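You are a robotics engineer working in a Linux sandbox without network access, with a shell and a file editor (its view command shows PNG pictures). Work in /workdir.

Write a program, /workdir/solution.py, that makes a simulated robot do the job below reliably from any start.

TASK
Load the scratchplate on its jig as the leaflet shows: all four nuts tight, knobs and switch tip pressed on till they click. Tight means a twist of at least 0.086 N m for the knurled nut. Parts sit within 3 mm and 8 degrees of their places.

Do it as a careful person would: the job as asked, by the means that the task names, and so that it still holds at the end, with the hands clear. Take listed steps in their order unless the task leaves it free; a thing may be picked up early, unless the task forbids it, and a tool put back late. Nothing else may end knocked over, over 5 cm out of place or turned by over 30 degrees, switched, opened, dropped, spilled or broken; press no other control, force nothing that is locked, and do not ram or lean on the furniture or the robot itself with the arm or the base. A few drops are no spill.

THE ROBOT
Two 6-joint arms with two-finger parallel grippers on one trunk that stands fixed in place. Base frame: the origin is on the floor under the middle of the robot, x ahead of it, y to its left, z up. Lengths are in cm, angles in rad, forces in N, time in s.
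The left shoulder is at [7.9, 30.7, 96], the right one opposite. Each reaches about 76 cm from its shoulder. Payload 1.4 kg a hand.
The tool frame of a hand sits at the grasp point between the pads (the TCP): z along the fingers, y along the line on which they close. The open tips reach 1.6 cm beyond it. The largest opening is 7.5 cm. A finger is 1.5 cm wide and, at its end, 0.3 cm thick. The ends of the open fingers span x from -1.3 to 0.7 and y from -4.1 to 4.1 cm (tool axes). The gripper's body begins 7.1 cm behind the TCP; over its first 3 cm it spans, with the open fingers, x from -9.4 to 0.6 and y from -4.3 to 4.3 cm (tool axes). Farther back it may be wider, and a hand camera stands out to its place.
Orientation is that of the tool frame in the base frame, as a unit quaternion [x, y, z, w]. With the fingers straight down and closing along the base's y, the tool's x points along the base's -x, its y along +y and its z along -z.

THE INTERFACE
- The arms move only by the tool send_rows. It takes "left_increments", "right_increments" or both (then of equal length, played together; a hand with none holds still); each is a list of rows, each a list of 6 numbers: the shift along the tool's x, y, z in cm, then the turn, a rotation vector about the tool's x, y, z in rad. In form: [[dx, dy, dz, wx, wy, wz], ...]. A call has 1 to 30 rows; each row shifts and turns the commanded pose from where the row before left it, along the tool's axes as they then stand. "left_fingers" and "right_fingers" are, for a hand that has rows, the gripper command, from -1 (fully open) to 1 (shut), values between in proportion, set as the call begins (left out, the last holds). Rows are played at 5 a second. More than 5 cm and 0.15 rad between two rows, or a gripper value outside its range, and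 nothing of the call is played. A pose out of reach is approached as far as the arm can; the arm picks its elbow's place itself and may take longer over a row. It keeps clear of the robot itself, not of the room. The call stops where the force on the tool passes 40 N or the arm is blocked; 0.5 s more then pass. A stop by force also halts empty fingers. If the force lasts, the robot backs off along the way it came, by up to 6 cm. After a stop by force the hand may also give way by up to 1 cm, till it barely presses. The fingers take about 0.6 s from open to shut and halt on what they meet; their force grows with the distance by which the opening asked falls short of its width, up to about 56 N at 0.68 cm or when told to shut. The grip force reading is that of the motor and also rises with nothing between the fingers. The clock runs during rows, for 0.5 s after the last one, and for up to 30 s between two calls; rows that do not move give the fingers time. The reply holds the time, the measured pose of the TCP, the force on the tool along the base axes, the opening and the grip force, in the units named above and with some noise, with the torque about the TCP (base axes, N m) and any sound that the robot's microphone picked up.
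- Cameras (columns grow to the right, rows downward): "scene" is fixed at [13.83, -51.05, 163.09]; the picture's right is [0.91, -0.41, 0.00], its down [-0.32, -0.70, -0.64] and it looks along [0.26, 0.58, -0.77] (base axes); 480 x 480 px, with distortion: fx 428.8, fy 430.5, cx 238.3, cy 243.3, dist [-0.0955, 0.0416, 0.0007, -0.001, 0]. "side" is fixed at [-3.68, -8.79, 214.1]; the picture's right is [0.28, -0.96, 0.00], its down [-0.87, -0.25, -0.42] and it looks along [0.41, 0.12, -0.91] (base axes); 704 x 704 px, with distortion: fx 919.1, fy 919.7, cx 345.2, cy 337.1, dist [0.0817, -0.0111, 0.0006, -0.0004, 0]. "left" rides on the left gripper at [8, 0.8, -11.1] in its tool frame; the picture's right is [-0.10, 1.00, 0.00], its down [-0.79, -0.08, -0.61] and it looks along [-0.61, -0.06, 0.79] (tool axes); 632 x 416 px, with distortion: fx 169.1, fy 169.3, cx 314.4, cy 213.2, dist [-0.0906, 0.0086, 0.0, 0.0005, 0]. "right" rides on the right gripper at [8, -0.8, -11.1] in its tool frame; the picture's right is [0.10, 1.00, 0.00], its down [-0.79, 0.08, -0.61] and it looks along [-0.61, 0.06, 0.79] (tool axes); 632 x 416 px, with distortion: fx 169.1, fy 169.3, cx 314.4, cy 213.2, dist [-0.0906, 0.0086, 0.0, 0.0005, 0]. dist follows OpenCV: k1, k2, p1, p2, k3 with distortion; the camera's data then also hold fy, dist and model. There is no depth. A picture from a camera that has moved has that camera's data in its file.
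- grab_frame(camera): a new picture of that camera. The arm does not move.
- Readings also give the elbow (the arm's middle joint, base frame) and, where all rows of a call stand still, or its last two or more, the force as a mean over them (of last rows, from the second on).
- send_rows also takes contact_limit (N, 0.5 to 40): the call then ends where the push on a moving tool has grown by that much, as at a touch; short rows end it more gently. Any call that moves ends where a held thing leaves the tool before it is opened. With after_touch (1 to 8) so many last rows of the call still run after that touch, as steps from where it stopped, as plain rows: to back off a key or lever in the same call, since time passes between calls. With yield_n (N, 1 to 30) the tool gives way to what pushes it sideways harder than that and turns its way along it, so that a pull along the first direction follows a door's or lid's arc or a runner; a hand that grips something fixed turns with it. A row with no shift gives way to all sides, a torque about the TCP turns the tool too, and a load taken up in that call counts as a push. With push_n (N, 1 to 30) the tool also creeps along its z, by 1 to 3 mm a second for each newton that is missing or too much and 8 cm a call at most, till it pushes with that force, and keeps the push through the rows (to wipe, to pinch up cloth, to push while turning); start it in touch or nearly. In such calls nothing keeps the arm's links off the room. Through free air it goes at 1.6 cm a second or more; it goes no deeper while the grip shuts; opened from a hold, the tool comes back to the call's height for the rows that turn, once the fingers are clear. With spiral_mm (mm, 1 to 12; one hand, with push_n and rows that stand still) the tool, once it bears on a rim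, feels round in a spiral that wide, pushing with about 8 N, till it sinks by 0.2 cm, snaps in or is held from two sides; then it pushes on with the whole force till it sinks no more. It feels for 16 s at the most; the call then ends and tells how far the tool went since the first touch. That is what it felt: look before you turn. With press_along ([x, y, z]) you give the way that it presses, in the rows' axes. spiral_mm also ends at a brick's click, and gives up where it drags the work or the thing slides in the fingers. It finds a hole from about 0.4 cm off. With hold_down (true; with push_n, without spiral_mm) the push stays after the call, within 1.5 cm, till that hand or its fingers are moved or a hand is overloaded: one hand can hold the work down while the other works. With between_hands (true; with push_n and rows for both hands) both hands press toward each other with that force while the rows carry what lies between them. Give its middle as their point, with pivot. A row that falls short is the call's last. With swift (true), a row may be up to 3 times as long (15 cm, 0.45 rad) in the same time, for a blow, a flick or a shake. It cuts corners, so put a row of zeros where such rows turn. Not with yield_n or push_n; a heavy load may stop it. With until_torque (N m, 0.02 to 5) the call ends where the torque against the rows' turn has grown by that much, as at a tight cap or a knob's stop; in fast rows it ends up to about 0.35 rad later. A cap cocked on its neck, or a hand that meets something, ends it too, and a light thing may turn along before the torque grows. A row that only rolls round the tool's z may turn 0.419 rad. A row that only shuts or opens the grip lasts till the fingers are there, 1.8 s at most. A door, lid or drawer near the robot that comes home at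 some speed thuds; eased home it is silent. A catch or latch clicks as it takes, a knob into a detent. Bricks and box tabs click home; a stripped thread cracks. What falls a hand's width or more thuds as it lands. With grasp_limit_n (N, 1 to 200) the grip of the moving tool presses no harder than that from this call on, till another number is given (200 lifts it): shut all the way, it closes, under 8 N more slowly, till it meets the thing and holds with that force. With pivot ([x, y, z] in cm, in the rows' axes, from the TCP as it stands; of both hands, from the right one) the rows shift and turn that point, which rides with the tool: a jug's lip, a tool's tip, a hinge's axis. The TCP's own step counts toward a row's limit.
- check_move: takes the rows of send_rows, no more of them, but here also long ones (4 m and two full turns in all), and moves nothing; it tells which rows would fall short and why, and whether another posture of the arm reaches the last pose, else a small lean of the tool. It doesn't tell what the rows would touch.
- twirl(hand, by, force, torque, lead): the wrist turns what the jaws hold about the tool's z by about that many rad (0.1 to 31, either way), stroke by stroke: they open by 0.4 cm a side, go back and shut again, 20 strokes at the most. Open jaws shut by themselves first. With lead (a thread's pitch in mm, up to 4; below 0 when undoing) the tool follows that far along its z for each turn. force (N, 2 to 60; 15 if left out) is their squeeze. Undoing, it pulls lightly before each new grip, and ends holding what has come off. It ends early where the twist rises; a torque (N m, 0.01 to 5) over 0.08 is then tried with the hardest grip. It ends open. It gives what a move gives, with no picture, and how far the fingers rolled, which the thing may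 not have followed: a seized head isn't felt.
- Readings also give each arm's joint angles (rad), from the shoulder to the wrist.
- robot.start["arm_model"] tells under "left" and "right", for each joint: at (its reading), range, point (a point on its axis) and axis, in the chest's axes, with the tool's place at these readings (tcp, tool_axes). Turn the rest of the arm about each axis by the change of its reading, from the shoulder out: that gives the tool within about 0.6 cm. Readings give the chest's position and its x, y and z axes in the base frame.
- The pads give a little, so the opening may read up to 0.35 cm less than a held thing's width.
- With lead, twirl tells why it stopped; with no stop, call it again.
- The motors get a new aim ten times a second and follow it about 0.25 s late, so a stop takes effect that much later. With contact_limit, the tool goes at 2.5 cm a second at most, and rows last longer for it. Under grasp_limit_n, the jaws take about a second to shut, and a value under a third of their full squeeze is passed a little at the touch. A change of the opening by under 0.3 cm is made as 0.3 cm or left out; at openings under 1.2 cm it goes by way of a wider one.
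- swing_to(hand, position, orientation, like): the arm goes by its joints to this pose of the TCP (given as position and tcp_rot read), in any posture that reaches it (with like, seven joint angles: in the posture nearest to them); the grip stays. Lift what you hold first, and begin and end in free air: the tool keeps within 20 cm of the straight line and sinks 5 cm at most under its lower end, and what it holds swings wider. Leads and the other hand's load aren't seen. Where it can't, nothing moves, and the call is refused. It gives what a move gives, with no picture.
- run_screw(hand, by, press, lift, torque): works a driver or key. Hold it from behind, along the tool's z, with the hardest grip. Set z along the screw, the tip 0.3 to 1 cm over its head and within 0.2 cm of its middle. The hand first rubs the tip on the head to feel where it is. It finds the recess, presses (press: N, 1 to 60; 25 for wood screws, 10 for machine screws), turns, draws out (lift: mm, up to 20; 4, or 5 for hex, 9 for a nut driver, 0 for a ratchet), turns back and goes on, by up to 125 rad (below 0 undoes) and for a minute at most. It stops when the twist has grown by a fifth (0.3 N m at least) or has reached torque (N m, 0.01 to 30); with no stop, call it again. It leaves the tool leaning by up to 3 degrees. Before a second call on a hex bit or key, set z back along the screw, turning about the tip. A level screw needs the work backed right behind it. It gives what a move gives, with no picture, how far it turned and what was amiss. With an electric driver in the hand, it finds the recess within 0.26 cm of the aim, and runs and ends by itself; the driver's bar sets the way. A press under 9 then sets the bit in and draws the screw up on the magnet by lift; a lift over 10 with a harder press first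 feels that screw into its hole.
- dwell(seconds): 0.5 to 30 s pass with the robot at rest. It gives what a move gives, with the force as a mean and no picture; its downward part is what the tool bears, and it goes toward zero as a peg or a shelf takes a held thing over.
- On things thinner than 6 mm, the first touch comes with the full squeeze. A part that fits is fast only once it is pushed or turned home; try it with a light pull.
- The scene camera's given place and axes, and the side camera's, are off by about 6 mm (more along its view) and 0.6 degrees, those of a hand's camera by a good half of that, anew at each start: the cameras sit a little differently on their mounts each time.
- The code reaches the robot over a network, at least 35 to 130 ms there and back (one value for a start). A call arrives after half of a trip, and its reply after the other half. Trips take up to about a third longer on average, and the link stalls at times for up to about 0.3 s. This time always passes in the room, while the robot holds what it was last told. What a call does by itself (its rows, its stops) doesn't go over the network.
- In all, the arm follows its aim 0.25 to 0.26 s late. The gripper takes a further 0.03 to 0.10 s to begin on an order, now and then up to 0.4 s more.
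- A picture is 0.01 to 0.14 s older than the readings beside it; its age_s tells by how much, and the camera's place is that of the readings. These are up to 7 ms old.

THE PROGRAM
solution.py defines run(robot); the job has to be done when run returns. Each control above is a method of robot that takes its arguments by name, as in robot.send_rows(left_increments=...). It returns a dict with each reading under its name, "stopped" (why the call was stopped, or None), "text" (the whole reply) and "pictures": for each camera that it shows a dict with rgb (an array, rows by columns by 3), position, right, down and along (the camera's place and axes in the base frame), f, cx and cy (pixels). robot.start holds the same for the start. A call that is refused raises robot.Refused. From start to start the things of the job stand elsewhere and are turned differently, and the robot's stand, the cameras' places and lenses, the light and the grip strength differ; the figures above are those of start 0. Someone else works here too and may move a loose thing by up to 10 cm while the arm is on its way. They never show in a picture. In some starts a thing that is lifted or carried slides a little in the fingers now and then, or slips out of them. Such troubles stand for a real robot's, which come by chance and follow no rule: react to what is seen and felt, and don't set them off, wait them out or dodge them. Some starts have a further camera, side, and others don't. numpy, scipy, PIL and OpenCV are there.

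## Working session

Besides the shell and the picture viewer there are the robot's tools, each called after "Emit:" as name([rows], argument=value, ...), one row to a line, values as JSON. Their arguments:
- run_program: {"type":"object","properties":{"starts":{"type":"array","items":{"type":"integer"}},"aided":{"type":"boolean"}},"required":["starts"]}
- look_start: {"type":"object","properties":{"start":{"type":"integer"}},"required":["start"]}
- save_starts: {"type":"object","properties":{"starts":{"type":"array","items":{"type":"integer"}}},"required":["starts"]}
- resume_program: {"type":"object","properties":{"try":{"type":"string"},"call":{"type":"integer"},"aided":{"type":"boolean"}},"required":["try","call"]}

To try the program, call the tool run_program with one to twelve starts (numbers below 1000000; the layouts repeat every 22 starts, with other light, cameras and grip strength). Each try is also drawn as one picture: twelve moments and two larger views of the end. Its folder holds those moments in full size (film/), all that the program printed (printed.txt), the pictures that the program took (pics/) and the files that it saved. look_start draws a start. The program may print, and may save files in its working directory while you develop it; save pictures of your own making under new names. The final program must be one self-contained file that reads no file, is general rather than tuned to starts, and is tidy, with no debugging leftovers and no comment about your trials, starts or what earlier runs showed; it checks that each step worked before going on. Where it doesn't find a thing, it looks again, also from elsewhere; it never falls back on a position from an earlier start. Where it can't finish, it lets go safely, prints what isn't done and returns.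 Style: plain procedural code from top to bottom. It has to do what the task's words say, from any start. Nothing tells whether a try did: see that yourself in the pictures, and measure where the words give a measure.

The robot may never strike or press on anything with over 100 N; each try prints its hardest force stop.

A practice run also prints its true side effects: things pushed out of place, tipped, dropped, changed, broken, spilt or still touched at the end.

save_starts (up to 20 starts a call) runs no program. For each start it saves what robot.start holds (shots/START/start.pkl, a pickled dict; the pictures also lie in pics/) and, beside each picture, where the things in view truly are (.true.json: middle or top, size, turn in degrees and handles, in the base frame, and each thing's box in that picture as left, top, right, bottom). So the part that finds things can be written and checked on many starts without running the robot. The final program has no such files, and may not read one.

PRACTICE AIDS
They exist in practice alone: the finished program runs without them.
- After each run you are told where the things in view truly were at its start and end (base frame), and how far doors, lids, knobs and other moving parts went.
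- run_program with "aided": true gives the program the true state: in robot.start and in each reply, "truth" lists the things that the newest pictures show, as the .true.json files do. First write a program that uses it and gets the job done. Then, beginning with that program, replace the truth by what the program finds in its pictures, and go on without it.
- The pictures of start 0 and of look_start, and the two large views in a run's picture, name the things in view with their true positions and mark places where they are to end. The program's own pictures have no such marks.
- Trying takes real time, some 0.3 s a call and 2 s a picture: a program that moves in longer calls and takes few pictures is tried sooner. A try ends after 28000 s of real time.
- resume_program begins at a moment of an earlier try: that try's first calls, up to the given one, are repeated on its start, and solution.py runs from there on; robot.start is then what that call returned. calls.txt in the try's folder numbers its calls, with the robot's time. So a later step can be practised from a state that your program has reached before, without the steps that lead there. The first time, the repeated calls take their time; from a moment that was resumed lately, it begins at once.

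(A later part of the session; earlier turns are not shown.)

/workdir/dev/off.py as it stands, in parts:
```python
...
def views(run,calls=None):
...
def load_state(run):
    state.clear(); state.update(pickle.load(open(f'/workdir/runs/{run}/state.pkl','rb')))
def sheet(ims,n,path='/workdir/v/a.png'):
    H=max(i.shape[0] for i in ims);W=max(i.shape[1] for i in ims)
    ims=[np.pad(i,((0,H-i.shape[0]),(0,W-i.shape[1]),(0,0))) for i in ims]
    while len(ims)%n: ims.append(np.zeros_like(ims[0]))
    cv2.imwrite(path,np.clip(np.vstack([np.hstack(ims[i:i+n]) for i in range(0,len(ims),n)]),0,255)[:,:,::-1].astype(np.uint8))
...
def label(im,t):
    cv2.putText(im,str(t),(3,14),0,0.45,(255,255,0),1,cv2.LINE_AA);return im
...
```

```bash
cd /workdir && sed -n 1,330p src/c_parts.py
```

```text
# ------------------------------------------------------------------- parts

def prism(outline, bottom, top, sharp=False):
    """An upright convex solid: its bounding planes and points along its edges."""
    rim = edge_points(outline, 0.0, 0.3)
    sides = np.roll(outline, -1, 0) - outline
    normals = np.c_[sides[:, 1], -sides[:, 0]] / np.linalg.norm(sides, axis=1, keepdims=True)
    planes = np.vstack([np.c_[normals, np.zeros(len(normals)), -(normals * outline).sum(1)],
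                        [[0, 0, 1, -top], [0, 0, -1, bottom]]])
    return dict(outline=outline, bottom=bottom, top=top, rim=rim, planes=planes, sharp=sharp)


def stadium(length, width):
    return oblong(length, width, width / 2, count=6)


def rod(diameter, bottom, top):
    return prism(disc(diameter, count=max(12, int(diameter * 11))), bottom, top)


def box(length, width, bottom, top, middle=(0, 0)):
    return prism(oblong(length, width, 0, middle), bottom, top, True)


SHAPES = {
    "pickup": [prism(stadium(8.36, 2.42), 0, 0.17), prism(stadium(6.47, 1.26), 0.17, 1.75),
               prism(stadium(6.6, 1.39), 1.75, 1.9)],
    "cap": [prism(stadium(6.98, 1.84), 0, 1.82)],
    "switch": [box(1.53, 1.76, 0, 2.53), rod(0.87, 2.53, 3.32), rod(0.38, 3.32, 4.93)],
    "pot": [rod(2.38, 0, 1.37), box(0.9, 1.58, 0, 1.16, (-1.44, 0)), rod(0.86, 1.37, 2.29), rod(0.59, 2.29, 3.68),
            *(box(0.38, 0.26, 0.3, 1.17, (-1.71, y)) for y in (-0.5, 0, 0.5))],
    "jack": [box(2.35, 1.85, 0, 2.18), rod(0.91, 2.18, 3.07)],
    "nut": [rod(1.52, 0, 0.38), rod(0.98, 0.37, 0.38)],
    "knob": [rod(1.9, 0, 1.49)],
    "tip": [rod(0.84, 0, 1.55)],
    "strip": [box(19.3, 2.8, 0, 0.3)],
    "peg": [rod(1.2, 0, 2.0)],
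}


PLATE_OUTLINE = np.array([
    (6.95, 11.4), (6.4, 11.52), (5.7, 11.45), (5.25, 11.22), (4.45, 10.6), (2.95, 10.2), (1.75, 10.13), (-1.2, 10.13),
    (-2.3, 10.28), (-3.65, 10.68), (-4.5, 11.22), (-5.5, 12.12), (-6.2, 12.48), (-6.7, 12.56), (-7.35, 12.44),
    (-7.76, 12.2), (-8.03, 11.8), (-8.13, 11.2), (-7.72, 8.9), (-7.52, 6.5), (-7.52, -5.05), (-7.33, -7.0),
    (-6.9, -8.85), (-6.55, -9.9), (-5.85, -10.9), (-4.95, -11.58), (-4.0, -11.92), (-3.3, -11.98), (-2.2, -11.82),
    (-1.63, -11.52), (-1.2, -10.9), (-0.48, -8.45), (0.08, -7.24), (0.55, -6.9), (1.45, -6.58), (2.05, -6.48),
    (7.0, -6.37), (7.5, -6.18), (7.88, -5.77), (8.13, -4.5), (8.12, -0.7), (7.78, 9.45), (7.6, 10.75), (7.35, 11.12)])
PLATE_HOLES = [stadium(7.1, 1.92) + slot for slot in SLOTS] + [disc(1.0, stud, 12) for stud in STUDS]
PLATE_THICKNESS = 0.2
SHAPES["plate"] = np.vstack([edge_points(PLATE_OUTLINE, PLATE_THICKNESS * 0.75, 0.6)]
                            + [edge_points(hole, PLATE_THICKNESS * 0.75, 0.35, -1) for hole in PLATE_HOLES])


PLATE_BODIES = [prism(piece[ConvexHull(piece).vertices], 0, PLATE_THICKNESS)
                for piece in (PLATE_OUTLINE[PLATE_OUTLINE[:, 1] > -7.3], PLATE_OUTLINE[19:33])]
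JIG_BODY = prism(JIG_OUTLINE, 0, JIG_TOP)


def moved_planes(planes, pose):
    return planes @ inv(pose)


def hull_planes(points):
    return np.unique(ConvexHull(points).equations.round(5), axis=0)


def behind(points, eye, planes, margin=0.03):
    """Which points a convex solid hides from the eye."""
    start, end = points @ planes[:, :3].T + planes[:, 3] + margin, planes[:, :3] @ eye + planes[:, 3] + margin
    share = start / np.where(abs(start - end) < 1e-9, 1e-9, start - end)
    enter = np.where(start > 0, np.where(end > 0, 2, share), 0).max(1)
    leave = np.where((start <= 0) & (end > 0), share, 1).min(1)
    return enter < leave


def seen_edges(shape, eye):
    """Points, tangents and outward normals of a shape's edges that show from an eye, in its frame."""
    rows = []
    for solid in shape:
        rim = solid["rim"]
        facing = ((eye - rim[:, 0]) * rim[:, 2]).sum(1) > 0
        for height, way in ((solid["top"], 1), (solid["bottom"], -1)):
            edge = rim[facing | (way * (eye[2] - height) > 0)].copy()
            edge[:, 0, 2] = height
            rows.append(edge)
        front = solid["planes"][:-2] @ np.append(eye, 1) > 0
        count = max(1, int((solid["top"] - solid["bottom"]) / 0.25))
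        heights = solid["bottom"] + (np.arange(count) + 1) / (count + 1) * (solid["top"] - solid["bottom"])
        for k in np.flatnonzero((front != np.roll(front, 1)) | (front & solid["sharp"])):
            outward = solid["planes"][k, :3] + solid["planes"][:-2][k - 1, :3]
            rows.append([[[*solid["outline"][k], z], [0, 0, 1], outward] for z in heights])
    rows = np.vstack(rows)
    for solid in shape if len(shape) > 1 else ():
        rows = rows[~behind(rows[:, 0], eye, solid["planes"])]
    return rows


def hand_solids(view):
    """The hand's own solids in a view, as planes in the bench frame."""
    tool = view["pose"] @ inv(view["mount"])
    blocks = [on_finger(block, side, view["opening"]) for block in FINGER_BLOCKS for side in (1, -1)]
    return [moved_planes(hull_planes(block), tool) for block in blocks + BODY_BLOCKS]


def shown_edges(view, shape, pose, others=()):
    """Edges of a shape at a bench pose that neither the hand nor other solids hide in a view."""
    eye = view["pose"][:3, 3]
    rows = shape if isinstance(shape, np.ndarray) else seen_edges(shape, apply(inv(pose), eye))
    points = apply(pose, rows[:, 0])
    if "solids" not in view:
        view["solids"] = hand_solids(view)
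    keep = in_frame(view, pixels(view, points)) & (apply(inv(view["pose"]), points)[:, 2] > 1)
    for planes in view["solids"]:
        keep &= ~behind(points, eye, planes, -0.1)
    for planes in others:
        keep &= ~behind(points, eye, planes)
    return rows[keep]


def contrast(view):
    """The picture with its dark tones spread, and the local direction of its edges."""
    if "tones" not in view:
        view["tones"] = 110 * np.log(view["soft"] + 25)
        across, down = (cv2.Sobel(view["tones"], -1, *order) / 8 for order in ((1, 0), (0, 1)))
        grain = np.dstack([(across ** 2 - down ** 2).mean(2), 2 * (across * down).mean(2), (across ** 2 + down ** 2).mean(2)])
        grain = cv2.GaussianBlur(grain, (0, 0), 0.6)
        view["grain"] = grain[..., :2] / (grain[..., 2:] + 16)
    return view["tones"], view["grain"]


def spots_at(view, poses, points):
    """Pixels of a thing's points for each of its poses."""
    into = inv(view["pose"]) @ poses
    return project(view, np.einsum("kij,nj->kni", into[:, :3, :3], points) + into[:, None, :3, 3])


def edge_agreement(view, spots, normals):
    """From -1 to 1 for each spot: how well an edge of the picture runs across the normal there."""
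    grain = sample(contrast(view)[1], spots, cv2.INTER_LINEAR)
    return grain[..., 0] * (normals[:, 0] ** 2 - normals[:, 1] ** 2) + grain[..., 1] * 2 * normals[:, 0] * normals[:, 1]


def edge_scores(views, shape, poses, others=()):
    """How well the edges in the views fit each of many poses, all near the middle one."""
    middle, total, count = poses[len(poses) // 2], np.zeros(len(poses)), 0
    for view in views:
        rows = shown_edges(view, shape, middle, others)
        if len(rows) > 5:
            normals = edge_normals(view, inv(view["pose"]) @ middle, *rows.transpose(1, 0, 2))[1]
            total += edge_agreement(view, spots_at(view, poses, rows[:, 0]), normals).sum(1)
            count += len(rows)
    return total / (count + 10)


def grain_round(view, poses, points):
    """The direction of the picture's edges at and round a thing's points, for each of its poses."""
    around = 1.2 * np.array([(0, 0), (1, 0), (-1, 0), (0, 1), (0, -1)])
    return sample(contrast(view)[1], spots_at(view, poses, points)[:, :, None] + around, cv2.INTER_LINEAR)


def search_pose(views, shape, poses, others=()):
    scores = edge_scores(views, shape, poses, others)
    return poses[np.argmax(scores)], float(scores.max())


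def nearest_edges(view, spots, normals, span):
    """The strongest change of colour along each normal: how far off it is, and its strength."""
    steps = np.arange(-span - 1, span + 1.01, 0.5)
    along = normals[:, ::-1] * [1, -1]
    line = spots[:, None] + steps[None, :, None] * normals[:, None]
    profile = sum(sample(contrast(view)[0], line + k * along[:, None]) for k in (-0.7, 0.7)) / 2
    change, steps = profile[:, 2:] - profile[:, :-2], steps[1:-1]
    strength = np.sqrt((change ** 2).mean(2))
    peaks = (strength[:, 1:-1] >= strength[:, :-2]) & (strength[:, 1:-1] >= strength[:, 2:])
    best = 1 + np.argmax(peaks * np.minimum(strength[:, 1:-1], 25) * np.exp(-(steps[1:-1] / span) ** 2), 1)
    before, peak, after = (strength[np.arange(len(best)), best + k] for k in (-1, 0, 1))
    offset = steps[best] + 0.5 * np.clip(0.5 * (before - after) / np.minimum(before - 2 * peak + after, -1e-6), -1, 1)
    rise = change[np.arange(len(best)), best].mean(1)
    return offset + PART_BLEED * np.tanh(rise / 20), np.where(peaks.any(1), peak, 0)


PART_BLEED = 0.33


def fit_pose(views, shape, pose, spread, others=(), frame=None, spans=(2.5, 2, 1.5, 1.5)):
    """Refine a shape's pose by its edges. spread: how far it may be off, along and about the frame's axes."""
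    frame = pose if frame is None else frame
    spread, offset = np.maximum(spread, 1e-4), np.zeros(6)

    def placed(six):
        return frame @ to_pose(six) @ inv(frame) @ pose

    for span in spans:
        found = []
        for view in views:
            rows = shown_edges(view, shape, placed(offset), others)
            if len(rows) > 5:
                spots, normals = edge_normals(view, inv(view["pose"]) @ placed(offset), *rows.transpose(1, 0, 2))
                away, strength = nearest_edges(view, spots, normals, span)
                found.append((view, rows[:, 0], spots + away[:, None] * normals, normals, strength))
        if not found:
            return pose, 0.0
        trust = np.concatenate([np.clip((strength - 2.5) / 8, 0, 1) for *_, strength in found])

        def misses(six):
            return np.concatenate([((pixels(view, apply(placed(six), points)) - seen) * normals).sum(1)
                                   for view, points, seen, normals, _ in found])

        for _ in range(2):
            miss, slope = jacobian(misses, offset)
            weight = 2 * trust / (1 + (miss / (span / 3.5)) ** 2)
            offset = offset - np.linalg.solve(slope.T @ (weight[:, None] * slope) + np.diag(spread ** -2),
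                                              slope.T @ (weight * miss) + offset / spread ** 2)
    return placed(offset), float((trust * (abs(miss) < 0.6)).sum() / (len(miss) + 5))


# ------------------------------------------------------------ finding them

def tints(view):
    """Lightness, redness and blueness of each pixel, as logarithms, against the green bench top."""
    if "tints" not in view:
        logs = np.log(view["soft"] + 6)
        values = np.dstack([logs.mean(2), logs[..., 0] - logs[..., 1], logs[..., 2] - logs[..., 1]])
        green = values[(view["hidden"] == 0) & (values[..., 1] + values[..., 2] < -0.2) & (values[..., 1] < -0.02)]
        view["tints"] = values - (np.median(green, 0) if len(green) > 500 else np.array([4.6, -0.15, -0.23])).astype(np.float32)
    return view["tints"]


COLOURS = {
    "green": ((0.0, 0.0, 0.0), (0.6, 0.06, 0.06)),
    "cream": ((0.65, 0.24, 0.02), (0.25, 0.06, 0.07)),
    "black": ((-0.9, 0.22, 0.12), (0.5, 0.07, 0.10)),
    "steel": ((0.3, 0.22, 0.08), (0.45, 0.06, 0.09)),
    "brass": ((-0.1, 0.43, -0.55), (0.5, 0.10, 0.25)),
    "shell": ((-0.4, 0.85, -0.28), (0.5, 0.22, 0.25)),
    "coil": ((-1.0, 0.72, -0.55), (0.5, 0.25, 0.35)),
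    "copper": ((-0.5, 0.85, -0.54), (0.5, 0.14, 0.2)),
    "wood": ((0.25, 0.40, -0.25), (0.45, 0.06, 0.09)),
    "amber": ((0.0, 0.66, -0.75), (0.5, 0.14, 0.3)),
}


def likeness(values, colours):
    """From 0 to 1: how much tints look like the nearest of some colours."""
    return np.max([np.exp(-0.3 * (((values - mean) / spread) ** 2).sum(-1))
                   for mean, spread in np.float32([COLOURS[name] for name in colours.split()])], 0)


# What shows of each kind: colours, height, filled outline, holes in it, weight.
PATCHES = {
    "plate": [("shell", 1.4, PLATE_OUTLINE, PLATE_HOLES, 1.0)],
    "cap": [("cream", 1.8, stadium(7.0, 1.8), [], 1.0)],
    "pickup": [("black coil", 0.3, stadium(8.3, 2.3), [], 0.9), ("steel", 1.9, stadium(6.0, 0.6), [], 0.6)],
    "jack": [("black", 1.9, oblong(2.35, 1.85), [], 0.8), ("steel", 2.8, disc(0.9), [], 0.6)],
    "pot": [("steel", 1.3, disc(2.3), [], 0.8), ("brass", 3.1, disc(0.6), [], 0.5),
            ("brass coil", 1.1, oblong(0.7, 1.5, 0, (-1.55, 0)), [], 0.5)],
    "knob": [("black", 1.3, disc(1.9), [], 1.3)],
    "strip": [("wood brass", 0.3, oblong(19.3, 2.8), [], 1.3)],
    "nut": [("brass", 1.75, disc(1.5), [disc(0.8)], 1.3)],
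    "switch": [("steel", 2.55, oblong(1.55, 1.75), [], 0.9), ("steel", 3.2, disc(0.8), [], 0.5)],
    "tip": [("amber", 0.4, oblong(1.5, 0.7), [], 1.3)],
}
COUNTS = {"plate": 1, "cap": 3, "pickup": 3, "jack": 1, "pot": 2, "knob": 2, "strip": 1, "nut": 4, "switch": 1, "tip": 1}
PERIODS = {"plate": 2 * np.pi, "pot": 2 * np.pi, "tip": 2 * np.pi, "knob": 0.0, "nut": 0.0}
ROUND = ("knob", "nut", "tip")
REST_HEIGHTS = {"plate": 1.2, "nut": 1.32, "tip": 0.42}
CELL = 0.2
BENCH_REGION = (-27.5, 16, -52, 20)
LYING = turn(1, np.pi / 2) @ shift(0, 0, -0.78)


def resting(kind, x, y, yaw):
    """Pose of a loose part as it lies about on the bench."""
    return flat(x, y, yaw, REST_HEIGHTS.get(kind, 0.0)) @ (LYING if kind == "tip" else np.eye(4))


def colour_layer(views, colours, height, xs, ys):
    """For a level grid: how much its points look like some colours, in the mean over the views."""
    grid = np.stack([*np.meshgrid(xs, ys, indexing="ij"), np.full((len(xs), len(ys)), height)], -1).astype(np.float32)
    total, weights = 0.0, 2e-5
    for view in views:
        points = apply(inv(view["pose"]), grid)
        spots = project(view, points)
        distance = np.linalg.norm(points, axis=-1)
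        valid = (points[..., 2] > 1) & in_frame(view, spots, 2) & (sample(view["hidden"], spots, cv2.INTER_NEAREST) == 0)
        weight = valid * (view["pose"][2, 3] - height) / distance ** 3
        total, weights = total + weight * sample(likeness(tints(view), colours), spots, cv2.INTER_LINEAR), weights + weight
    return (total / weights).astype(np.float32)


def stencil(outline, holes, yaw):
    """Weights that sum the inside of an outline and subtract a band round it."""
    half = int(np.linalg.norm(outline, axis=1).max() / CELL) + 5
    fine = np.zeros((8 * half + 4,) * 2, np.uint8)
    for shape, value in [(outline, 255)] + [(hole, 0) for hole in holes]:
        spots = (shape @ turn(2, yaw)[:2, :2].T / CELL + half) * 4 + 1.5
        cv2.fillPoly(fine, [np.round(spots[:, ::-1] * 16).astype(np.int32)], value, shift=4)
    band = cv2.dilate(fine, cv2.getStructuringElement(cv2.MORPH_ELLIPSE, (29, 29))) - cv2.dilate(fine, np.ones((5, 5)))
    inside, band = (cv2.resize(mask.astype(np.float32), None, fx=0.25, fy=0.25, interpolation=cv2.INTER_AREA)
                    for mask in (fine, band))
    return inside / inside.sum() - band / band.sum()


def candidates(views, kind, region, count):
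    """The places in a region (x from, x to, y from, y to) whose colours look most like a kind."""
    large = kind in ("plate", "strip")
    margin = 14 if large else 5
    xs, ys = (np.arange(low - margin, high + margin, CELL) for low, high in (region[:2], region[2:]))
    layers = [colour_layer(views, colours, height, xs, ys) for colours, height, *_ in PATCHES[kind]]
    yaws = np.arange(0, PERIODS.get(kind, np.pi) + 1e-3, rad(3 if large else 10))
    best, best_yaw = np.full(layers[0].shape, -9.0), np.zeros(layers[0].shape)
    for yaw in yaws:
        scores = sum(weight * cv2.filter2D(layer, -1, stencil(outline, holes, yaw))
                     for layer, (_, _, outline, holes, weight) in zip(layers, PATCHES[kind]))
        best_yaw[scores > best] = yaw
        best = np.maximum(best, scores)
    edge = int(margin / CELL)
    best[:edge], best[-edge:], best[:, :edge], best[:, -edge:] = -9, -9, -9, -9
    found = []
    for _ in range(count):
        i, j = np.unravel_index(np.argmax(best), best.shape)
        found.append((float(best[i, j]), xs[i], ys[j], best_yaw[i, j]))
        best[max(0, i - 7):i + 8, max(0, j - 7):j + 8] = -9
    return found


def corners(solid):
    return np.vstack([np.c_[solid["outline"], np.full(len(solid["outline"]), z)] for z in (solid["bottom"], solid["top"])])
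```

```bash
cd /workdir && sed -n 330,640p src/c_parts.py; ls runs | tail -20
```

```text
    return np.vstack([np.c_[solid["outline"], np.full(len(solid["outline"]), z)] for z in (solid["bottom"], solid["top"])])


def bodies(kind):
    return PLATE_BODIES if kind == "plate" else SHAPES[kind]


def points_of(kind, pose):
    return apply(pose, np.vstack([corners(solid) for solid in bodies(kind)]))


def grounded(kind, pose, height=0.0):
    """The pose moved up or down till its lowest point is at a height."""
    return shift(0, 0, height - points_of(kind, pose)[:, 2].min()) @ pose


def upright(part):
    return part["pose"][2, 2] > 0.8


def solids(parts, but=None):
    """The parts' convex solids as planes in the bench frame."""
    return [moved_planes(solid["planes"], part["pose"]) for part in parts if part is not but
            for solid in bodies(part["kind"])]


def carry(hand, tool):
    """Move the held part along with the tool."""
    part = state[hand]["held"]
    if part:
        part["pose"] = tool @ part["grip"]


def nearest_views(views, pose, count):
    """The views that show a place best."""
    def worth(view):
        point = apply(inv(view["pose"]), pose[:3, 3] + [0, 0, 1])
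        spot = project(view, point)[None]
        clear = point[2] > 1 and in_frame(view, spot, 10)[0] and not sample(view["hidden"], spot, cv2.INTER_NEAREST)[0]
        return clear * view["pose"][2, 3] / norm(point) ** 3
    return [view for view in sorted(views, key=worth, reverse=True)[:count] if worth(view) > 0]


def nudges(pose, reach_by, count, yaws=(0.0,)):
    """Poses on a level grid round one, turned about the upright; the given one is in the middle."""
    steps = np.linspace(-reach_by, reach_by, count)
    x, y, yaw = (grid.ravel() for grid in np.meshgrid(steps, steps, yaws, indexing="ij"))
    return flat(pose[0, 3] + x, pose[1, 3] + y, yaw) @ shift(-pose[0, 3], -pose[1, 3]) @ pose


def colour_match(views, kind, pose):
    """From 0 to 1: how well the views show a kind's colours at a pose."""
    if kind in COATS and pose[2, 2] < 0.8:
        return float(coat_scores(views, kind, pose[None])[0])
    base = pose @ inv(resting(kind, 0, 0, 0))
    matches, weights = [], []
    for colours, height, outline, holes, weight in PATCHES[kind]:
        middle = outline.mean(0)
        inner = middle + (edge_points(outline, height, 0.4)[:, 0, :2] - middle) * (0.85 if holes else 0.6)
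        points = apply(base, np.c_[inner, np.full(len(inner), height)])
        values = []
        for view in views:
            spots = pixels(view, points)
            clear = in_frame(view, spots) & (sample(view["hidden"], spots, cv2.INTER_NEAREST) == 0)
            values += list(likeness(sample(tints(view), spots, cv2.INTER_LINEAR), colours)[clear])
        matches.append(np.mean(values) if values else 0.0)
        weights.append(weight)
    return float(np.average(matches, weights=weights))


LEVEL = np.array([0.2, 0.2, 0.0, 0.0, 0.0, 0.06])


def amber_blot(view, point):
    """The tip's blot near a point: the eye, the ray to its middle, and its long axis. None if there is none."""
    eye = view["pose"][:3, 3]
    across = np.linalg.svd((point - eye)[None])[2][1:]
    grid = np.stack(np.meshgrid(*[np.arange(-2.6, 2.6, 0.05)] * 2), -1)
    _, redness, blueness = np.moveaxis(sample(tints(view), pixels(view, point + grid @ across), cv2.INTER_LINEAR), -1, 0)
    amber = cv2.morphologyEx(((redness > 0.36) & (blueness < -0.42)).astype(np.uint8), cv2.MORPH_CLOSE, round_kernel(0.3))
    outlines = cv2.findContours(amber, cv2.RETR_EXTERNAL, cv2.CHAIN_APPROX_SIMPLE)[0]
    filled = [cv2.fillConvexPoly(np.zeros_like(amber), cv2.convexHull(outline), 1) for outline in outlines]
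    blots = [grid[mask > 0] for mask in filled if 150 < mask.sum() < 1050]
    if not blots:
        return None
    blot = min(blots, key=lambda blot: norm(blot.mean(0)))
    ray, (spreads, axes) = point + blot.mean(0) @ across - eye, np.linalg.eigh(np.cov(blot.T))
    return eye, ray / norm(ray), axes[:, 1] @ across * (1 - spreads[0] / spreads[1])


def fit_tip(views, pose):
    """The tip's pose near a guess, standing or lying, and how far its blots are from that in the worst view."""
    middle = apply(pose, (0, 0, 0.78))
    blots = [amber_blot(view, middle) for view in views]
    if any(blot is None for blot in blots):
        return pose, np.inf
    eyes, rays, axes = (np.array(column) for column in zip(*blots))
    across, normals = np.eye(3) - rays[:, :, None] * rays[:, None], np.cross(rays, axes)
    way = np.linalg.eigh(normals[:, :2].T @ normals[:, :2])[1][:, 0]
    way = way * np.copysign(1, way @ pose[:2, 2])
    fits = []
    for height, stance in ((0.78, turn(1, np.pi * (pose[2, 2] < -0.8)) @ shift(0, 0, -0.78)), (0.42, LYING)):
        z = support(middle) + height
        x, y = np.linalg.solve(across.sum(0)[:2, :2], np.einsum("nij,nj->i", across, eyes - [0, 0, z])[:2])
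        found = flat(x, y, np.arctan2(way[1], way[0]), z) @ stance
        misses = np.linalg.norm(np.einsum("nij,nj->ni", across, eyes - [x, y, z]), axis=1)
        fits.append((found, float(np.hypot(misses, 0.7 * normals @ found[:3, 2]).max())))
    return min(fits, key=lambda fit: fit[1])


def hollowness(view, middle, axis, length, diameter):
    """How much the end of a round part toward the camera looks like a dark hole in a lighter ring.

    Also which end that is: 1 is the one that the axis points to."""
    ray = view["pose"][:3, 3] - middle
    end, across, on_face = np.sign(ray @ axis), np.linalg.svd(ray[None])[2][1:], np.linalg.svd(axis[None])[2][1:]
    centres = middle + end * axis * length / 2 + HOLE_GRID[6:-6, 6:-6].reshape(-1, 1, 2) @ across
    red = view["rgb"][..., 0].astype(np.float32)
    face = sample(red, pixels(view, centres + np.vstack([(0, 0), disc(0.72 * diameter, count=10)]) @ on_face))
    side = sample(red, pixels(view, middle + disc(0.3, count=6) @ across)).mean()
    return float((np.sort(face[:, 1:], 1)[:, :2].mean(1) - face[:, 0]).max() / side), end


# The colours of each kind's solids, and how it may lie when it has fallen: its tilt and its turn about its own axis.
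COATS = {"pickup": ("black", "coil copper", "black"), "cap": ("cream",), "switch": ("steel",) * 3,
         "pot": ("steel", "coil amber", "steel", "brass amber"), "jack": ("black", "steel"), "knob": ("black",), "nut": ("brass",)}
SIDEWAYS = [(np.pi / 2, 0), (np.pi / 2, np.pi / 2)]
FALLEN = {"pickup": [(1.85, 0), (np.pi, 0)], "cap": [(np.pi / 2, 0)], "switch": SIDEWAYS, "jack": SIDEWAYS,
          "pot": [(tilt, spin) for tilt in (np.pi / 2, 1.94) for spin in (0.23, np.pi - 0.23)], "knob": [(np.pi / 2, 0)], "nut": []}

# The holes that tell a kind's two ends apart: their places along its x, their width, and the end that they are in.
HOLES = {"cap": (np.linspace(-2.6, 2.6, 6), 0.5, 1), "knob": ((0.0,), 0.6, -1)}


def coat_scores(views, kind, poses, others=()):
    """From 0 to 1: how well the colours in the views fit each of many poses, all near the middle one."""
    middle, total, count = poses[len(poses) // 2], np.zeros(len(poses)), 0
    hiding = list(others) + solids([dict(kind=kind, pose=middle)])
    for solid, colours in zip(SHAPES[kind], COATS[kind]):
        rim, low, high = solid["rim"][::2, 0], solid["bottom"], solid["top"]
        inner = rim.mean(0) + 0.6 * (rim - rim.mean(0))
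        points = np.vstack([inner + [0, 0, z] for z in (low, high)]
                           + [rim + [0, 0, z] for z in np.linspace(low, high, int((high - low) / 0.4) + 2)[1:-1]])
        for view in views:
            shown = shown_edges(view, points[:, None], middle, hiding)[:, 0]
            if len(shown):
                if colours not in view:
                    view[colours] = likeness(tints(view), colours)
                total += sample(view[colours], spots_at(view, poses, shown), cv2.INTER_LINEAR).sum(1)
                count += len(shown)
    return total / (count + 5)


def centre_of(kind, pose):
    points = points_of(kind, np.eye(4))
    return apply(pose, (points.min(0) + points.max(0)) / 2)


def right_way_up(views, kind, pose):
    """A cap or a knob fits its edges either way up: the pose that has its holes where the views show them."""
    places, width, holed_end = HOLES[kind]
    length, axis, seen = SHAPES[kind][0]["top"], pose[:3, 2], {}
    for view in views:
        ray = view["pose"][:3, 3] - centre_of(kind, pose)
        if abs(ray @ axis) > 0.45 * norm(ray):
            hollows = [hollowness(view, apply(pose, (x, 0, length / 2)), axis, length, 2.3 * width) for x in places]
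            hollow, end = np.median(hollows, 0)
            seen[end] = min(seen.get(end, np.inf), hollow)
    wrong = holed_end * sum(end * (hollow - 0.3) for end, hollow in seen.items()) < 0
    return pose @ shift(0, 0, length) @ turn(0, np.pi) if wrong else pose


def clash(kind, pose, others):
    """The share of a part at a pose that would lie inside other solids."""
    centre = centre_of(kind, pose)
    points = centre + 0.7 * (points_of(kind, pose) - centre)
    inside = [(points @ planes[:, :3].T + planes[:, 3]).max(1) < 0 for planes in others]
    return float(np.any(inside, 0).mean())


def fit_stance(views, kind, point, others, bias):
    """The best of all the ways in which a kind can rest near a point: how well edges and colours fit, and its pose.

    bias is what it counts for to be upright."""
    def best(poses):
        scores = edge_scores(views, SHAPES[kind], poses, others) + coat_scores(views, kind, poses, others)
        return float(scores.max()) - clash(kind, poses[np.argmax(scores)], others), poses[np.argmax(scores)]

    def refined(pose):
        pose = best(nudges(pose, 0.24, 7, np.linspace(-0.16, 0.16, 9)))[1]
        level, tipped = (best(fit_pose(views, SHAPES[kind], pose, spread, others, shift(centre_of(kind, pose)), spans)[0][None])
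                         for spread, spans in ((LEVEL, (2, 1.5)), (np.array([0.3, 0.3, 0.3, 0.2, 0.2, 0.1]), (4, 3, 2, 1.5))))
        floating = points_of(kind, tipped[1])[:, 2].min() > support(point) + 0.5
        return tipped if tipped[0] > level[0] + 0.12 and not floating else level

    def rank(fit):
        return fit[0] + bias * (fit[1][2, 2] > 0.8)

    fits = []
    for tilt, spin in [(0, 0)] + FALLEN[kind]:
        stance = turn(0, tilt) @ turn(2, spin) @ shift(-centre_of(kind, np.eye(4)))
        period = 2 * np.pi if np.sin(tilt) > 0.1 else PERIODS.get(kind, np.pi)
        fits += [best(nudges(flat(*point[:2], yaw) @ grounded(kind, stance, support(point)), 1.2, 13))
                 for yaw in np.arange(0, max(period - 0.01, 0.01), np.pi / 10)]
    return max((refined(pose) for _, pose in sorted(fits, key=rank)[-6:]), key=rank)


def blots(views, kind, near, count):
    """The points where something new with a kind's colours lies on the bench or the jig; those near a point come first."""
    xs, ys = np.arange(*BENCH_REGION[:2], CELL), np.arange(*BENCH_REGION[2:], CELL)
    grid = np.stack(np.meshgrid(xs, ys, indexing="ij"), -1)
    index, tops = cells(grid), level_tops()
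    plate = (paint(of_kind("plate")) > paint([]))[index]
    known = cv2.dilate(paint(state["parts"]) - tops, round_kernel(0.3))[index] > 0
    was_free = (cv2.dilate(np.float32(state["bare"]), round_kernel(1.2)) + tops)[index] > 0
    own, plain, shell = (colour_layer(views, colours, tops[index] + 0.6, xs, ys)
                         for colours in (" ".join(COATS[kind]), "green wood", "shell"))
    layer = own * (1 - np.where(plate, shell, plain)) ** 2 * (was_free & ~known & (grid[..., 0] < 10))
    size = np.ptp(points_of(kind, np.eye(4)), axis=0).max() ** 0.5 / CELL
    scores = cv2.GaussianBlur(layer, (0, 0), 0.35 * size) - cv2.GaussianBlur(layer, (0, 0), 1.2 * size)
    scores = scores / (1 + ((grid - near[:2]) ** 2).sum(-1) / 200)
    points = []
    for _ in range(count):
        i, j = np.unravel_index(np.argmax(scores), scores.shape)
        points.append(np.array([xs[i], ys[j], tops[index][i, j] + 0.8]))
        scores[max(0, i - 8):i + 9, max(0, j - 8):j + 9] = -9
    return points


def pin_down(views, kind, pose, reach_by=0.4, others=(), any_yaw=False):
    """Best pose of a resting part near a guess, and how well its edges and its colours fit."""
    period = PERIODS.get(kind, np.pi) if abs(pose[2, 2]) > 0.8 else 2 * np.pi
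    yaws = np.linspace(-0.12, 0.12, 7) * (0.4 if kind in ("plate", "strip") else 1) if period else (0.0,)
    about = shift(pose[:3, 3])
    fits = []
    for yaw in np.arange(0, period - 0.01, np.pi if kind == "tip" else np.pi / 12) if any_yaw and period else (0.0,):
        guess = about @ turn(2, yaw) @ inv(about) @ pose
        found, edges = search_pose(views, SHAPES[kind], nudges(guess, reach_by, 2 * int(reach_by / 0.1) + 1, yaws), others)
        fits.append((edges + 0.6 * colour_match(views, kind, found), edges, found))
    _, edges, found = max(fits, key=lambda fit: fit[0])
    if kind == "pot":
        fits = [search_pose(views, SHAPES[kind], nudges(found @ turn(2, yaw), 0.12, 5), others)
                for yaw in np.linspace(-0.28, 0.28, 15)]
        found, edges = max(fits, key=lambda fit: fit[1] - 0.25 * (not any_yaw) * abs(yaw_of(inv(pose) @ fit[0])))
    found, _ = fit_pose(views, SHAPES[kind], found, LEVEL * [1, 1, 1, 1, 1, period > 0], others, shift(found[:3, 3]))
    return found, edges, colour_match(views, kind, found)


def fit_plate(views, pose, pivot):
    """The plate's pose near a guess, from which it may have slid and tipped about a frame, and how well its edges fit."""
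    shape, others = SHAPES["plate"], solids([part for part in state["parts"] if part["kind"] != "plate"])

    def edge_on(guess):  # all its edges then fall on one line, which fits any straight edge in the picture
        return abs(apply(inv(guess), views[0]["pose"][:3, 3])[2] - PLATE_THICKNESS / 2) < 0.6

    def refined(guess):
        for spans in ((4, 3), (2, 1.5, 1.5)):
            guess, fit = fit_pose(views, shape, guess, np.array([0.3, 0.3, 0.4, 0.05, 0.05, 0.03]), others, None, spans)
        return (pose, 0.0) if edge_on(guess) else (guess, fit)

    best = refined(pose)
    if best[1] < 0.5:
        x, y, z = (grid.ravel() for grid in np.meshgrid(np.linspace(-1.4, 1.4, 15), (-0.2, 0, 0.2), np.linspace(-1.4, 1.4, 15)))
        groups = [pivot @ shift(x, y, z) @ turn(1, pitch) @ turn(0, roll) @ inv(pivot) @ pose
                  for pitch in np.linspace(-0.54, 0.54, 37) for roll in (np.linspace(-0.16, 0.16, 9) if abs(pitch) < 0.25 else (0,))]
        groups = [group[abs(apply(inv(group), views[0]["pose"][:3, 3])[:, 2]) > 0.8] for group in groups]
        guesses = [search_pose(views, shape, group, others) for group in groups if len(group)]
        found = max((refined(guess) for guess, _ in sorted(guesses, key=lambda guess: -guess[1])[:6]), key=lambda fit: fit[1])
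        if found[1] > best[1] + 0.08:
            return found
    return best


def overlap(kind, pose, part):
    """Whether a kind at a pose would stand where another part is."""
    points = apply(inv(part["pose"]) @ pose, [corners(solid).mean(0) for solid in bodies(kind)])
    return any((points @ solid["planes"][:-2, :3].T + solid["planes"][:-2, 3]).max(1).min() < 0.3
               for solid in bodies(part["kind"]))


def along_strip(views, strip):
    """The places on the strip whose edges look most like a nut."""
    found = []
    for x in np.arange(-9.0, 9.1, 0.6):
        guess = resting("nut", *apply(strip["pose"], [x, 0, 0])[:2], 0.0)
        pose, edges = search_pose(nearest_views(views, guess, 5), SHAPES["nut"], nudges(guess, 0.3, 7))
        found.append((edges, pose[0, 3], pose[1, 3], 0.0))
    return sorted(found, reverse=True)


def identify(views, kind, known, region):
    """Likely loose parts of a kind that are not among the known ones, with their scores, the best first."""
    strips = [part for part in known if part["kind"] == "strip"]
    if kind == "nut":
        guesses = sum((along_strip(views, strip) for strip in strips), [])
        known = [part for part in known if part["kind"] != "strip"]
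    else:
        guesses = candidates(views, kind, region, COUNTS[kind] + 5)
    found = []
    for score, x, y, yaw in guesses:
        pose = resting(kind, x, y, yaw)
        if score > 0.15 and not any(overlap(kind, pose, part) for part in known + [one for _, one in found]):
            near = nearest_views(views, pose, 5)
            pose, edges, match = pin_down(near, kind, pose, 0.4, [JIG_BODY["planes"]], kind in ("pot", "jack", "switch", "tip"))
            found.append((score + edges + match, dict(kind=kind, pose=pose, placed=False, views=[], marks=(score, edges, match))))
    return sorted(found, key=lambda one: -one[0])
030_start97
030_start99
031_start72
032_start103
032_start104
032_start105
032_start107
032_start108
032_start112
032_start114
032_start119
032_start123
032_start72
032_start97
032_start99
033_start19
034_start99
035_start41
036_start41
037_start41
```

```bash
cd /workdir && cat dev/lg.sh; grep -n "plate\|CK switch" runs/032_start112/out.txt | cut -c1-220 | head -60; cat dev/w34.py; cat dev/w35.py
```

```text
#!/bin/bash
# lg.sh run fromcall tocall [pattern to drop]
awk -v a=$2 -v b=$3 '{n=substr($1,2)+0; if(n>=a&&n<=b)print}' /workdir/runs/$1/out.txt | grep -v "${4:-zzzz}" | sed -E "s/  +/ /g; s/\[ /[/g; s/ \]/]/g; s/([ [-])0\./\1./g; s/\('T', /T/; s/, /,/g; s/TEXT send_rows//" | cut -c1-${W:-170}
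174:[336 617s] CK switch [ 0.061 -0.009 -0.099  0.002 -0.003  0.003]
175:[336 617s] plan plate right False -3.056
176:[339 626s] pick plate right [ 0.055  0.75  -0.   ]
180:[346 637s]   plate slid? 0.727 [-0.262 -0.003  0.186 -0.009  0.014 -0.002] ('T', [-3.5, -30.5], -107.0, 1, [1.6, 2.4])
181:[350 649s] plan plate left True -2.084
182:[354 661s] pick plate left [-0.3   0.85  0.  ]
184:[355 661s] plan plate left True -2.443
185:[356 663s] pick plate left [-0.245  0.85  -0.   ]
190:[362 675s] DROPPED plate [-1.251  1.872  4.947] ('T', [2.4, -7.3], -78.0, 12, [1.3, 7.6])
191:[406 725s] plan plate None True -inf
192:[452 783s] plan plate None True -inf
import re,glob
for f in sorted(glob.glob('runs/032_*/out.txt')):
    s='';on=False
    for l in open(f).read().split('\n'):
        m=re.match(r'\[(\d+) (\d+)s\]\s+(.*)',l)
        if not m: continue
        t=m[3]
        if t.startswith('plan plate'): w=t.split();s+=' |%s%s%.1f'%(w[2][0],'F' if w[3]=='True' else 'm',float(w[4]))
        elif t.startswith('pick plate'): s+=' L%.2f'%float(t.split('[')[1].split()[1])
        elif t.startswith('plate slid'): s+=' s%d'%(100*float(t.split()[2]))
        elif t.startswith('plate '): s+=' %d'%(100*float(t.split()[1]))
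        elif t.startswith('laid'): s+=' l'
        elif t.startswith('CK plate'): s+=' OK'
    n=int(f.split('start')[1].split('/')[0])
    if s: print(f[5:-8],n%22,s[:230])
exec(open('dev/off.py').read())
import re
seen=set()
for f in sorted(glob.glob('runs/030_*/out.txt'))+sorted(glob.glob('runs/02[34]_*/out.txt')):
    n=int(f.split('start')[1].split('/')[0])%22
    m=re.search(r'\[(\d+) \d+s\] CK switch',open(f).read())
    if not m or n in seen: continue
    seen.add(n);state.clear();state.update(pickle.load(open(f[:-7]+'ck%s.pkl'%m[1],'rb')))
    part=of_kind('plate')[0];target=tilted(4.1);s=''
    for k in range(3):
        p=plan_move(part,target)
        s+=' | %s %s %.1f lean %.2f y%.1f'%(p.get('hand'),p['final'],p['merit'],hand_angles(p['grip'])[1],p['grip'][1,3])
        if p['final']: break
        part['pose']=p['target'];s+=str(to_six(p['target'])[[0,1,5]])
    print('%2d'%n,s)
```

```bash
cd /workdir && cat dev/off.py; cat dev/w39.py; cat dev/w47.py; cat dev/x4.py
```

```text
import sys,pickle,glob,os,json
_src=''.join(open(f).read() for f in sorted(glob.glob('/workdir/src/[a-y]_*.py')))
exec(compile(_src,'SRC','exec'))
np.set_printoptions(precision=3,suppress=True,linewidth=200)
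def views(run,calls=None):
    if os.path.exists(f'/workdir/runs/{run}/views.pks'):
        V=[];f=open(f'/workdir/runs/{run}/views.pks','rb')
        try:
            while 1: V.append(pickle.load(f))
        except (EOFError,pickle.UnpicklingError): pass
    else: V=pickle.load(open(f'/workdir/runs/{run}/views.pkl','rb'))
    if calls is not None: V=[v for v in V if v['call'] in calls]
    for v in V: v['soft']=cv2.GaussianBlur(v['rgb'].astype(np.float32),(0,0),0.7)
    return V
def load_state(run):
    state.clear(); state.update(pickle.load(open(f'/workdir/runs/{run}/state.pkl','rb')))
def sheet(ims,n,path='/workdir/v/a.png'):
    H=max(i.shape[0] for i in ims);W=max(i.shape[1] for i in ims)
    ims=[np.pad(i,((0,H-i.shape[0]),(0,W-i.shape[1]),(0,0))) for i in ims]
    while len(ims)%n: ims.append(np.zeros_like(ims[0]))
    cv2.imwrite(path,np.clip(np.vstack([np.hstack(ims[i:i+n]) for i in range(0,len(ims),n)]),0,255)[:,:,::-1].astype(np.uint8))
def zoom(v,p,size=6,N=300,gain=1.0,lines=()):
    """virtual pinhole, upright, aimed at bench point p; size cm across"""
    c=v['pose'][:3,3];p=np.array(p,float);z=(p-c)/norm(p-c);x=np.cross(z,[0,0,1.]);x/=norm(x);y=np.cross(z,x)
    g=(np.arange(N)-N/2+.5)*size/N
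    P=p+g[None,:,None]*x+g[:,None,None]*y
    im=np.clip(sample(v['rgb'].astype('f4'),pixels(v,P))*gain,0,255).astype(np.uint8).copy()
    for L,col in lines:
        d=np.asarray(L,float)-c;k=norm(p-c)/(d@z);uv=np.c_[d@x*k,d@y*k]*N/size+N/2-.5
        cv2.polylines(im,[np.round(uv*16).astype(np.int32)],True,col,1,cv2.LINE_AA,4)
    return im
def label(im,t):
    cv2.putText(im,str(t),(3,14),0,0.45,(255,255,0),1,cv2.LINE_AA);return im
def old_views(run):
    V=views(run)
    for v in V: v['pose']=shift(0,0,0.2)@v['pose']
    return V
def top(v,z,x0,x1,y0,y1,s,gain=1.):
    im,ok=from_above(v,z,np.arange(x1,x0,-1/s),np.arange(y1,y0,-1/s)); return np.clip(im*ok[...,None]*gain,0,255).astype('u1')
def grid(im,x1,y1,s,step):
    im=im.copy()
    for x in np.arange(np.floor(x1/step)*step,x1-im.shape[0]/s,-step):
        r=int(round((x1-x)*s)); im[r:r+1,::4]=255; cv2.putText(im,'%g'%x,(0,r-1),0,0.35,(255,255,0),1)
    for y in np.arange(np.floor(y1/step)*step,y1-im.shape[1]/s,-step):
        c=int(round((y1-y)*s)); im[::4,c:c+1]=255; cv2.putText(im,'%g'%y,(c+1,10),0,0.35,(255,255,0),1)
    return im
def zoom_fit(v,shape,pose,size=6,N=300,gain=1.3,others=(),at=None):
    rows=shown_edges(v,shape,pose,others)
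    p=apply(pose,[0,0,0 if isinstance(shape,np.ndarray) else max(s['top'] for s in shape)/2]) if at is None else np.array(at,float)
    im=zoom(v,p,size,N,gain)
    c=v['pose'][:3,3];z=(p-c)/norm(p-c);x=np.cross(z,[0,0,1.]);x/=norm(x);y=np.cross(z,x)
    d=apply(pose,rows[:,0])-c;k=norm(p-c)/(d@z);uv=np.c_[d@x*k,d@y*k]*N/size+N/2-.5
    for q in uv: cv2.circle(im,tuple(np.round(q*16).astype(int)),14,(255,0,255),-1,cv2.LINE_AA,4)
    return im
YAW0={'pickup':90,'cap':90,'switch':90,'pot':90,'jack':90,'nut':0,'knob':0}
NAME={'coil':'pickup','pickup cap':'cap','switch':'switch','potent':'pot','jack':'jack','nut':'nut','knob':'knob','plate':'plate'}
def truths(v,run=None):
    out=[]
    T=v['truth'] if run is None else [t for w in run for t in (w['truth'] or [])]
    for t in {tuple(t['centre']):t for t in T}.values():
        k=[b for a,b in NAME.items() if a in t['name']][0]
        out.append((k,inv(v['bench'])@flat(t['centre'][0],t['centre'][1],rad(t['yaw']+90),t['foot_top_z'][0])))
    return out
def show(v,k=1,extra=()):
    im=cv2.resize(v['rgb'],None,fx=k,fy=k,interpolation=cv2.INTER_CUBIC).copy()
    cs,_=cv2.findContours(cv2.resize(v['hidden'],None,fx=k,fy=k),cv2.RETR_LIST,cv2.CHAIN_APPROX_NONE);cv2.drawContours(im,cs,-1,(0,255,255),1)
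    for pts,col in [(JIG_EDGES[:,0],(255,0,255))]+list(extra):
        for q in pixels(v,pts)[apply(inv(v['pose']),pts)[:,2]>1]: cv2.circle(im,tuple(np.round(((q+.5)*k-.5)*16).astype(int)),10,col,-1,cv2.LINE_AA,4)
    return im
def plot(series,W=420,H=300,title=''):
    """series: list of (x,y)"""
    im=np.full((H,W,3),30,np.uint8);X=np.concatenate([np.ravel(s[0]) for s in series]);Y=np.concatenate([np.ravel(s[1]) for s in series])
    x0,x1,y0,y1=X.min(),X.max()+1e-9,Y.min(),Y.max()+1e-9
    f=lambda x,y:np.c_[10+(np.asarray(x)-x0)/(x1-x0)*(W-20),H-10-(np.asarray(y)-y0)/(y1-y0)*(H-40)]
    for L in (([x0,x1],[0,0]),([0,0],[y0,y1])): cv2.polylines(im,[f(*L).astype(np.int32)],False,(90,90,90))
    for s,c in zip(series,[(255,80,80),(80,255,80),(100,150,255),(255,255,0),(255,0,255),(0,255,255)]*5):
        P=f(s[0],s[1]);cv2.polylines(im,[(P*16).astype(np.int32)],False,c,1,cv2.LINE_AA,4)
        for p in P: cv2.circle(im,tuple((p*16).astype(int)),24,c,-1,cv2.LINE_AA,4)
    return label(im,'%s x %.3g..%.3g y %.3g..%.3g'%(title,x0,x1,y0,y1))
KN={'pickup':'coil','cap':'cap','pot':'potent','switch':'toggle','jack':'jack','nut':'nut','knob':'knob','plate':'plate'}
def true_bench(run):
    st=pickle.load(open('/workdir/shots/%d/start.pkl'%(int(run.split('start')[1])%22),'rb'))
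    import re
    T=json.load(open(glob.glob('/workdir/shots/%d/pics/*scene.true.json'%(int(run.split('start')[1])%22))[0]))
    T=T if isinstance(T,list) else T['things']
    n=np.array([t['centre'] for t in T if 'nut' in t['name']]);y=rad([t for t in T if 'nut' in t['name']][0]['yaw']+90)
    return flat(*n.mean(0)[:2],y,74)@shift(20.7,25.1)
OFF={'pot':0.35}
def true_of(v,part,B):
    """upright truth pose nearest to a part"""
    kind=part['kind'];T=[t for t in v['truth'] or [] if KN.get(kind,'zz') in t['name']]
    if not T: return None
    t=min(T,key=lambda t:norm(apply(inv(B),t['centre'])[:2]-part['pose'][:2,3]))
    P=inv(B)@flat(t['centre'][0],t['centre'][1],rad(t['yaw']+90),t['foot_top_z'][0])@shift(OFF.get(kind,0),0)
    if kind not in('pot','plate') and abs(wrap(yaw_of(P)-yaw_of(part['pose'])))>1.6: P=P@turn(2,np.pi)
    return P
def held_of(v): return [p for p,h in zip(v['parts'],v['held']) if h][0]
exec(open('dev/off.py').read())
import time
for run in sys.argv[1:]:
    load_state(run);B=true_bench(run);grip=None;s=''
    for v in views(run):
        if not any(v['held']) or held_of(v)['kind']!='plate': grip=None;continue
        state['parts']=v['parts'];p=held_of(v)
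        if grip is None: grip='first';continue
        if isinstance(grip,str): grip=p['grip']
        t0=time.time()
        pose,fit=fit_plate([v],v['tool']@grip,level_frame(v['tool'],apply(v['tool'],(0,0,1))))
        grip=inv(v['tool'])@pose
        t=[t for t in v['truth'] if 'plate' in t['name']]
        if t:
            t=t[0];c=apply(inv(B),t['centre']);mine=apply(pose,(0,0.25,0.1))
            s+=' [%d %d dx%.1f dz%.1f t%d/%d%s]'%(v['call'],100*fit,mine[0]-c[0],points_of('plate',pose)[:,2].min()-(t['foot_top_z'][0]-74),round(np.degrees(np.arccos(pose[2,2]))),t['tilt'],' %.0fs'%(time.time()-t0) if time.time()-t0>1 else '')
    print(run,s[:700])
exec(open('dev/off.py').read())
import time
state.clear();state.update(pickle.load(open('runs/032_start107/ck555.pkl','rb')))
tip=of_kind('tip')[0]
for x,y,yaw in eval(sys.argv[1]):
  tip['pose']=resting('tip',x,y,yaw);print('from',x,y,yaw)
  for k in range(10):
    t=time.time();p=plan_next(tip,STEPS[15][1])
    if 'path' not in p: print('  end',p['merit']);break
    T=tip['pose']@p['approach'];w=p['path'][-1];a=tip['pose'][:3,2];al=(w@a)*a
    tip['pose']=shift(al+(w-al)/2)@tip['pose']
    print('  ',round(p['merit'],2),p['hand'],hand_angles(T),w[:2],'->',centre_of('tip',tip['pose'])[:2],round(time.time()-t,1))
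def main(robot):
    resume(robot,'035_start41/ck42.pkl',42);LIMIT[1]=900
    tip=of_kind('tip')[0];tip['pose']=resting('tip',13.5,-13.53,0.02)
    hand='left'
    def T(h,b,off): return hand_pose(centre_of('tip',tip['pose'])+off,h,0,b)@shift(0.45,0.28*np.sign(b))
    for off,b,depth in (((-0.1,0,.42),0.78,1.0),((1.0,0,.15),0.8,0.0)):
        travel(hand,raised(T(-2.15,b,off),1.3),0.0);v=look(hand);find_again(tip,v);note('tip',centre_of('tip',tip['pose']),v['agree'])
        tool=T(-2.15,b,off);note('room',arm_room(hand,tool[None]));settle(hand,raised(tool,0.6),within=0.08)
        glide(hand,[tool]*4,np.linspace(0,depth,4),0.5);v=look(hand,False);note('depth',lag(hand),corner_of(v['tool']),reading(hand,'ft_force'),v['agree'])
        for k in range(1,5):
            glide(hand,shift(np.outer(np.linspace(k-1,k,4)*0.4,(-0.94,-0.34,0)))@tool,depth,0.5);v=look(hand,False);note('drag',k,lag(hand),corner_of(v['tool']),reading(hand,'ft_force'))
        move(hand,raised(state[hand]['aim'],2.0),step=0.6);v=look(hand);tip['pose']=fit_tip([v],tip['pose'])[0];note('now',centre_of('tip',tip['pose']),tip['pose'][:3,2])
```

```bash
cd /workdir && python3 dev/w34.py; W=200 dev/lg.sh 032_start112 336 365; cat > dev/w50.py <<'E'
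exec(open('dev/off.py').read())
run='032_start112';load_state(run)
V=[v for v in views(run) if 336<=v['call']<=362]
print([(v['call'],v['hand']) for v in V])
sheet([label(cv2.resize(v['rgb'],None,fx=0.8,fy=0.8),(v['call'],v['hand'])) for v in V[:9]],3)
E
python3 dev/w50.py
```

```text
032_start103 15  |lF-1.5 L0.85 56 60 62 61 53 l OK
032_start104 16  |lF-0.7 L0.75 58 55 57 61 62 69 59 60 61 59 57 58 58 55 59 60 60 60 60 58 58 58 59 58 55 59 55 60 56 l OK
032_start105 17  |lF-0.4 L0.60 54 50 47 51 52 52 49 50 50 49 49 48 48 50 50 53 52 52 52 50 52 48 51 47 48 53 53 l OK
032_start107 19  |lF-2.0 L0.85 66 65 70 69 64 l l OK
032_start108 20  |lF-1.2 L0.80 72 69 70 62 64 64 l OK
032_start112 2  |rm-3.1 L0.75 s72 |lF-2.1 L0.85 |lF-2.4 L0.85 |NF-inf |NF-inf
032_start114 4  |rm-2.7 L0.75 s59 |lF-1.6 L0.85 64 66 65 66 62 58 60 61 60 62 59 58 60 60 61 56 61 60 58 62 59 59 62 57 59 l OK
032_start119 9  |lF-1.8 L0.85 66 70 67 70 64 l OK
032_start123 13  |rm-2.7 L0.75 s61 |lF-1.6 L0.85 66 68 67 70 75 64 l OK
032_start72 6  |rm-2.6 L0.70 s75 |lF-1.5 L0.85 |lF-1.7 L0.85 67 73 73 76 70 l OK
032_start97 9  |lF-1.9 L0.85 70 69 70 71 70 62 l OK
[336 617s] seated T[-4.9,4.8],-90.0,0,[1.0,6.0])
[336 617s] CK switch [.061 -.009 -.099 .002 -.003 .003]
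[336 617s] plan plate right False -3.056
[339 626s] pick plate right [.055 .75 -.]
[340 626s] fit .582 .469 [.108 -.1 . . -. .006] (72,78)
[342 630s] lag [.112 -.246 .19 .006 -.002 -.002] width 3.67 3.68 53.3 T[.9,-27.5],-87.0,0,[1.2,1.7])
[343 630s] held .231 [-.299 .003 -.094 .006 -.015 .] (65,78)
[346 637s] plate slid? .727 [-.262 -.003 .186 -.009 .014 -.002] T[-3.5,-30.5],-107.0,1,[1.6,2.4])
[350 649s] plan plate left True -2.084
[354 661s] pick plate left [-.3 .85 .]
[355 661s] fit .395 .358 [.551 -.006 . -. . .055] (44,60)
[355 661s] plan plate left True -2.443
[356 663s] pick plate left [-.245 .85 -.]
[357 663s] fit .392 .35 [.163 -.037 . -. . .038] (47,62)
[359 667s] lag [.036 .057 .082 .002 .001 -.004] width 3.53 3.68 52.7 T[-2.9,-30.9],-104.0,4,[.5,2.8])
[360 667s] held .185 [.027 -.019 -.048 .009 .01 .001] (47,63)
[362 673s]  stopped in row 4 (left hand): the held thing left the tool; the commanded pose is now the measured one
[362 675s] DROPPED plate [-1.251 1.872 4.947] T[2.4,-7.3],-78.0,12,[1.3,7.6])
[(340, 'right'), (343, 'right'), (346, 'right'), (355, 'left'), (357, 'left'), (360, 'left')]
```

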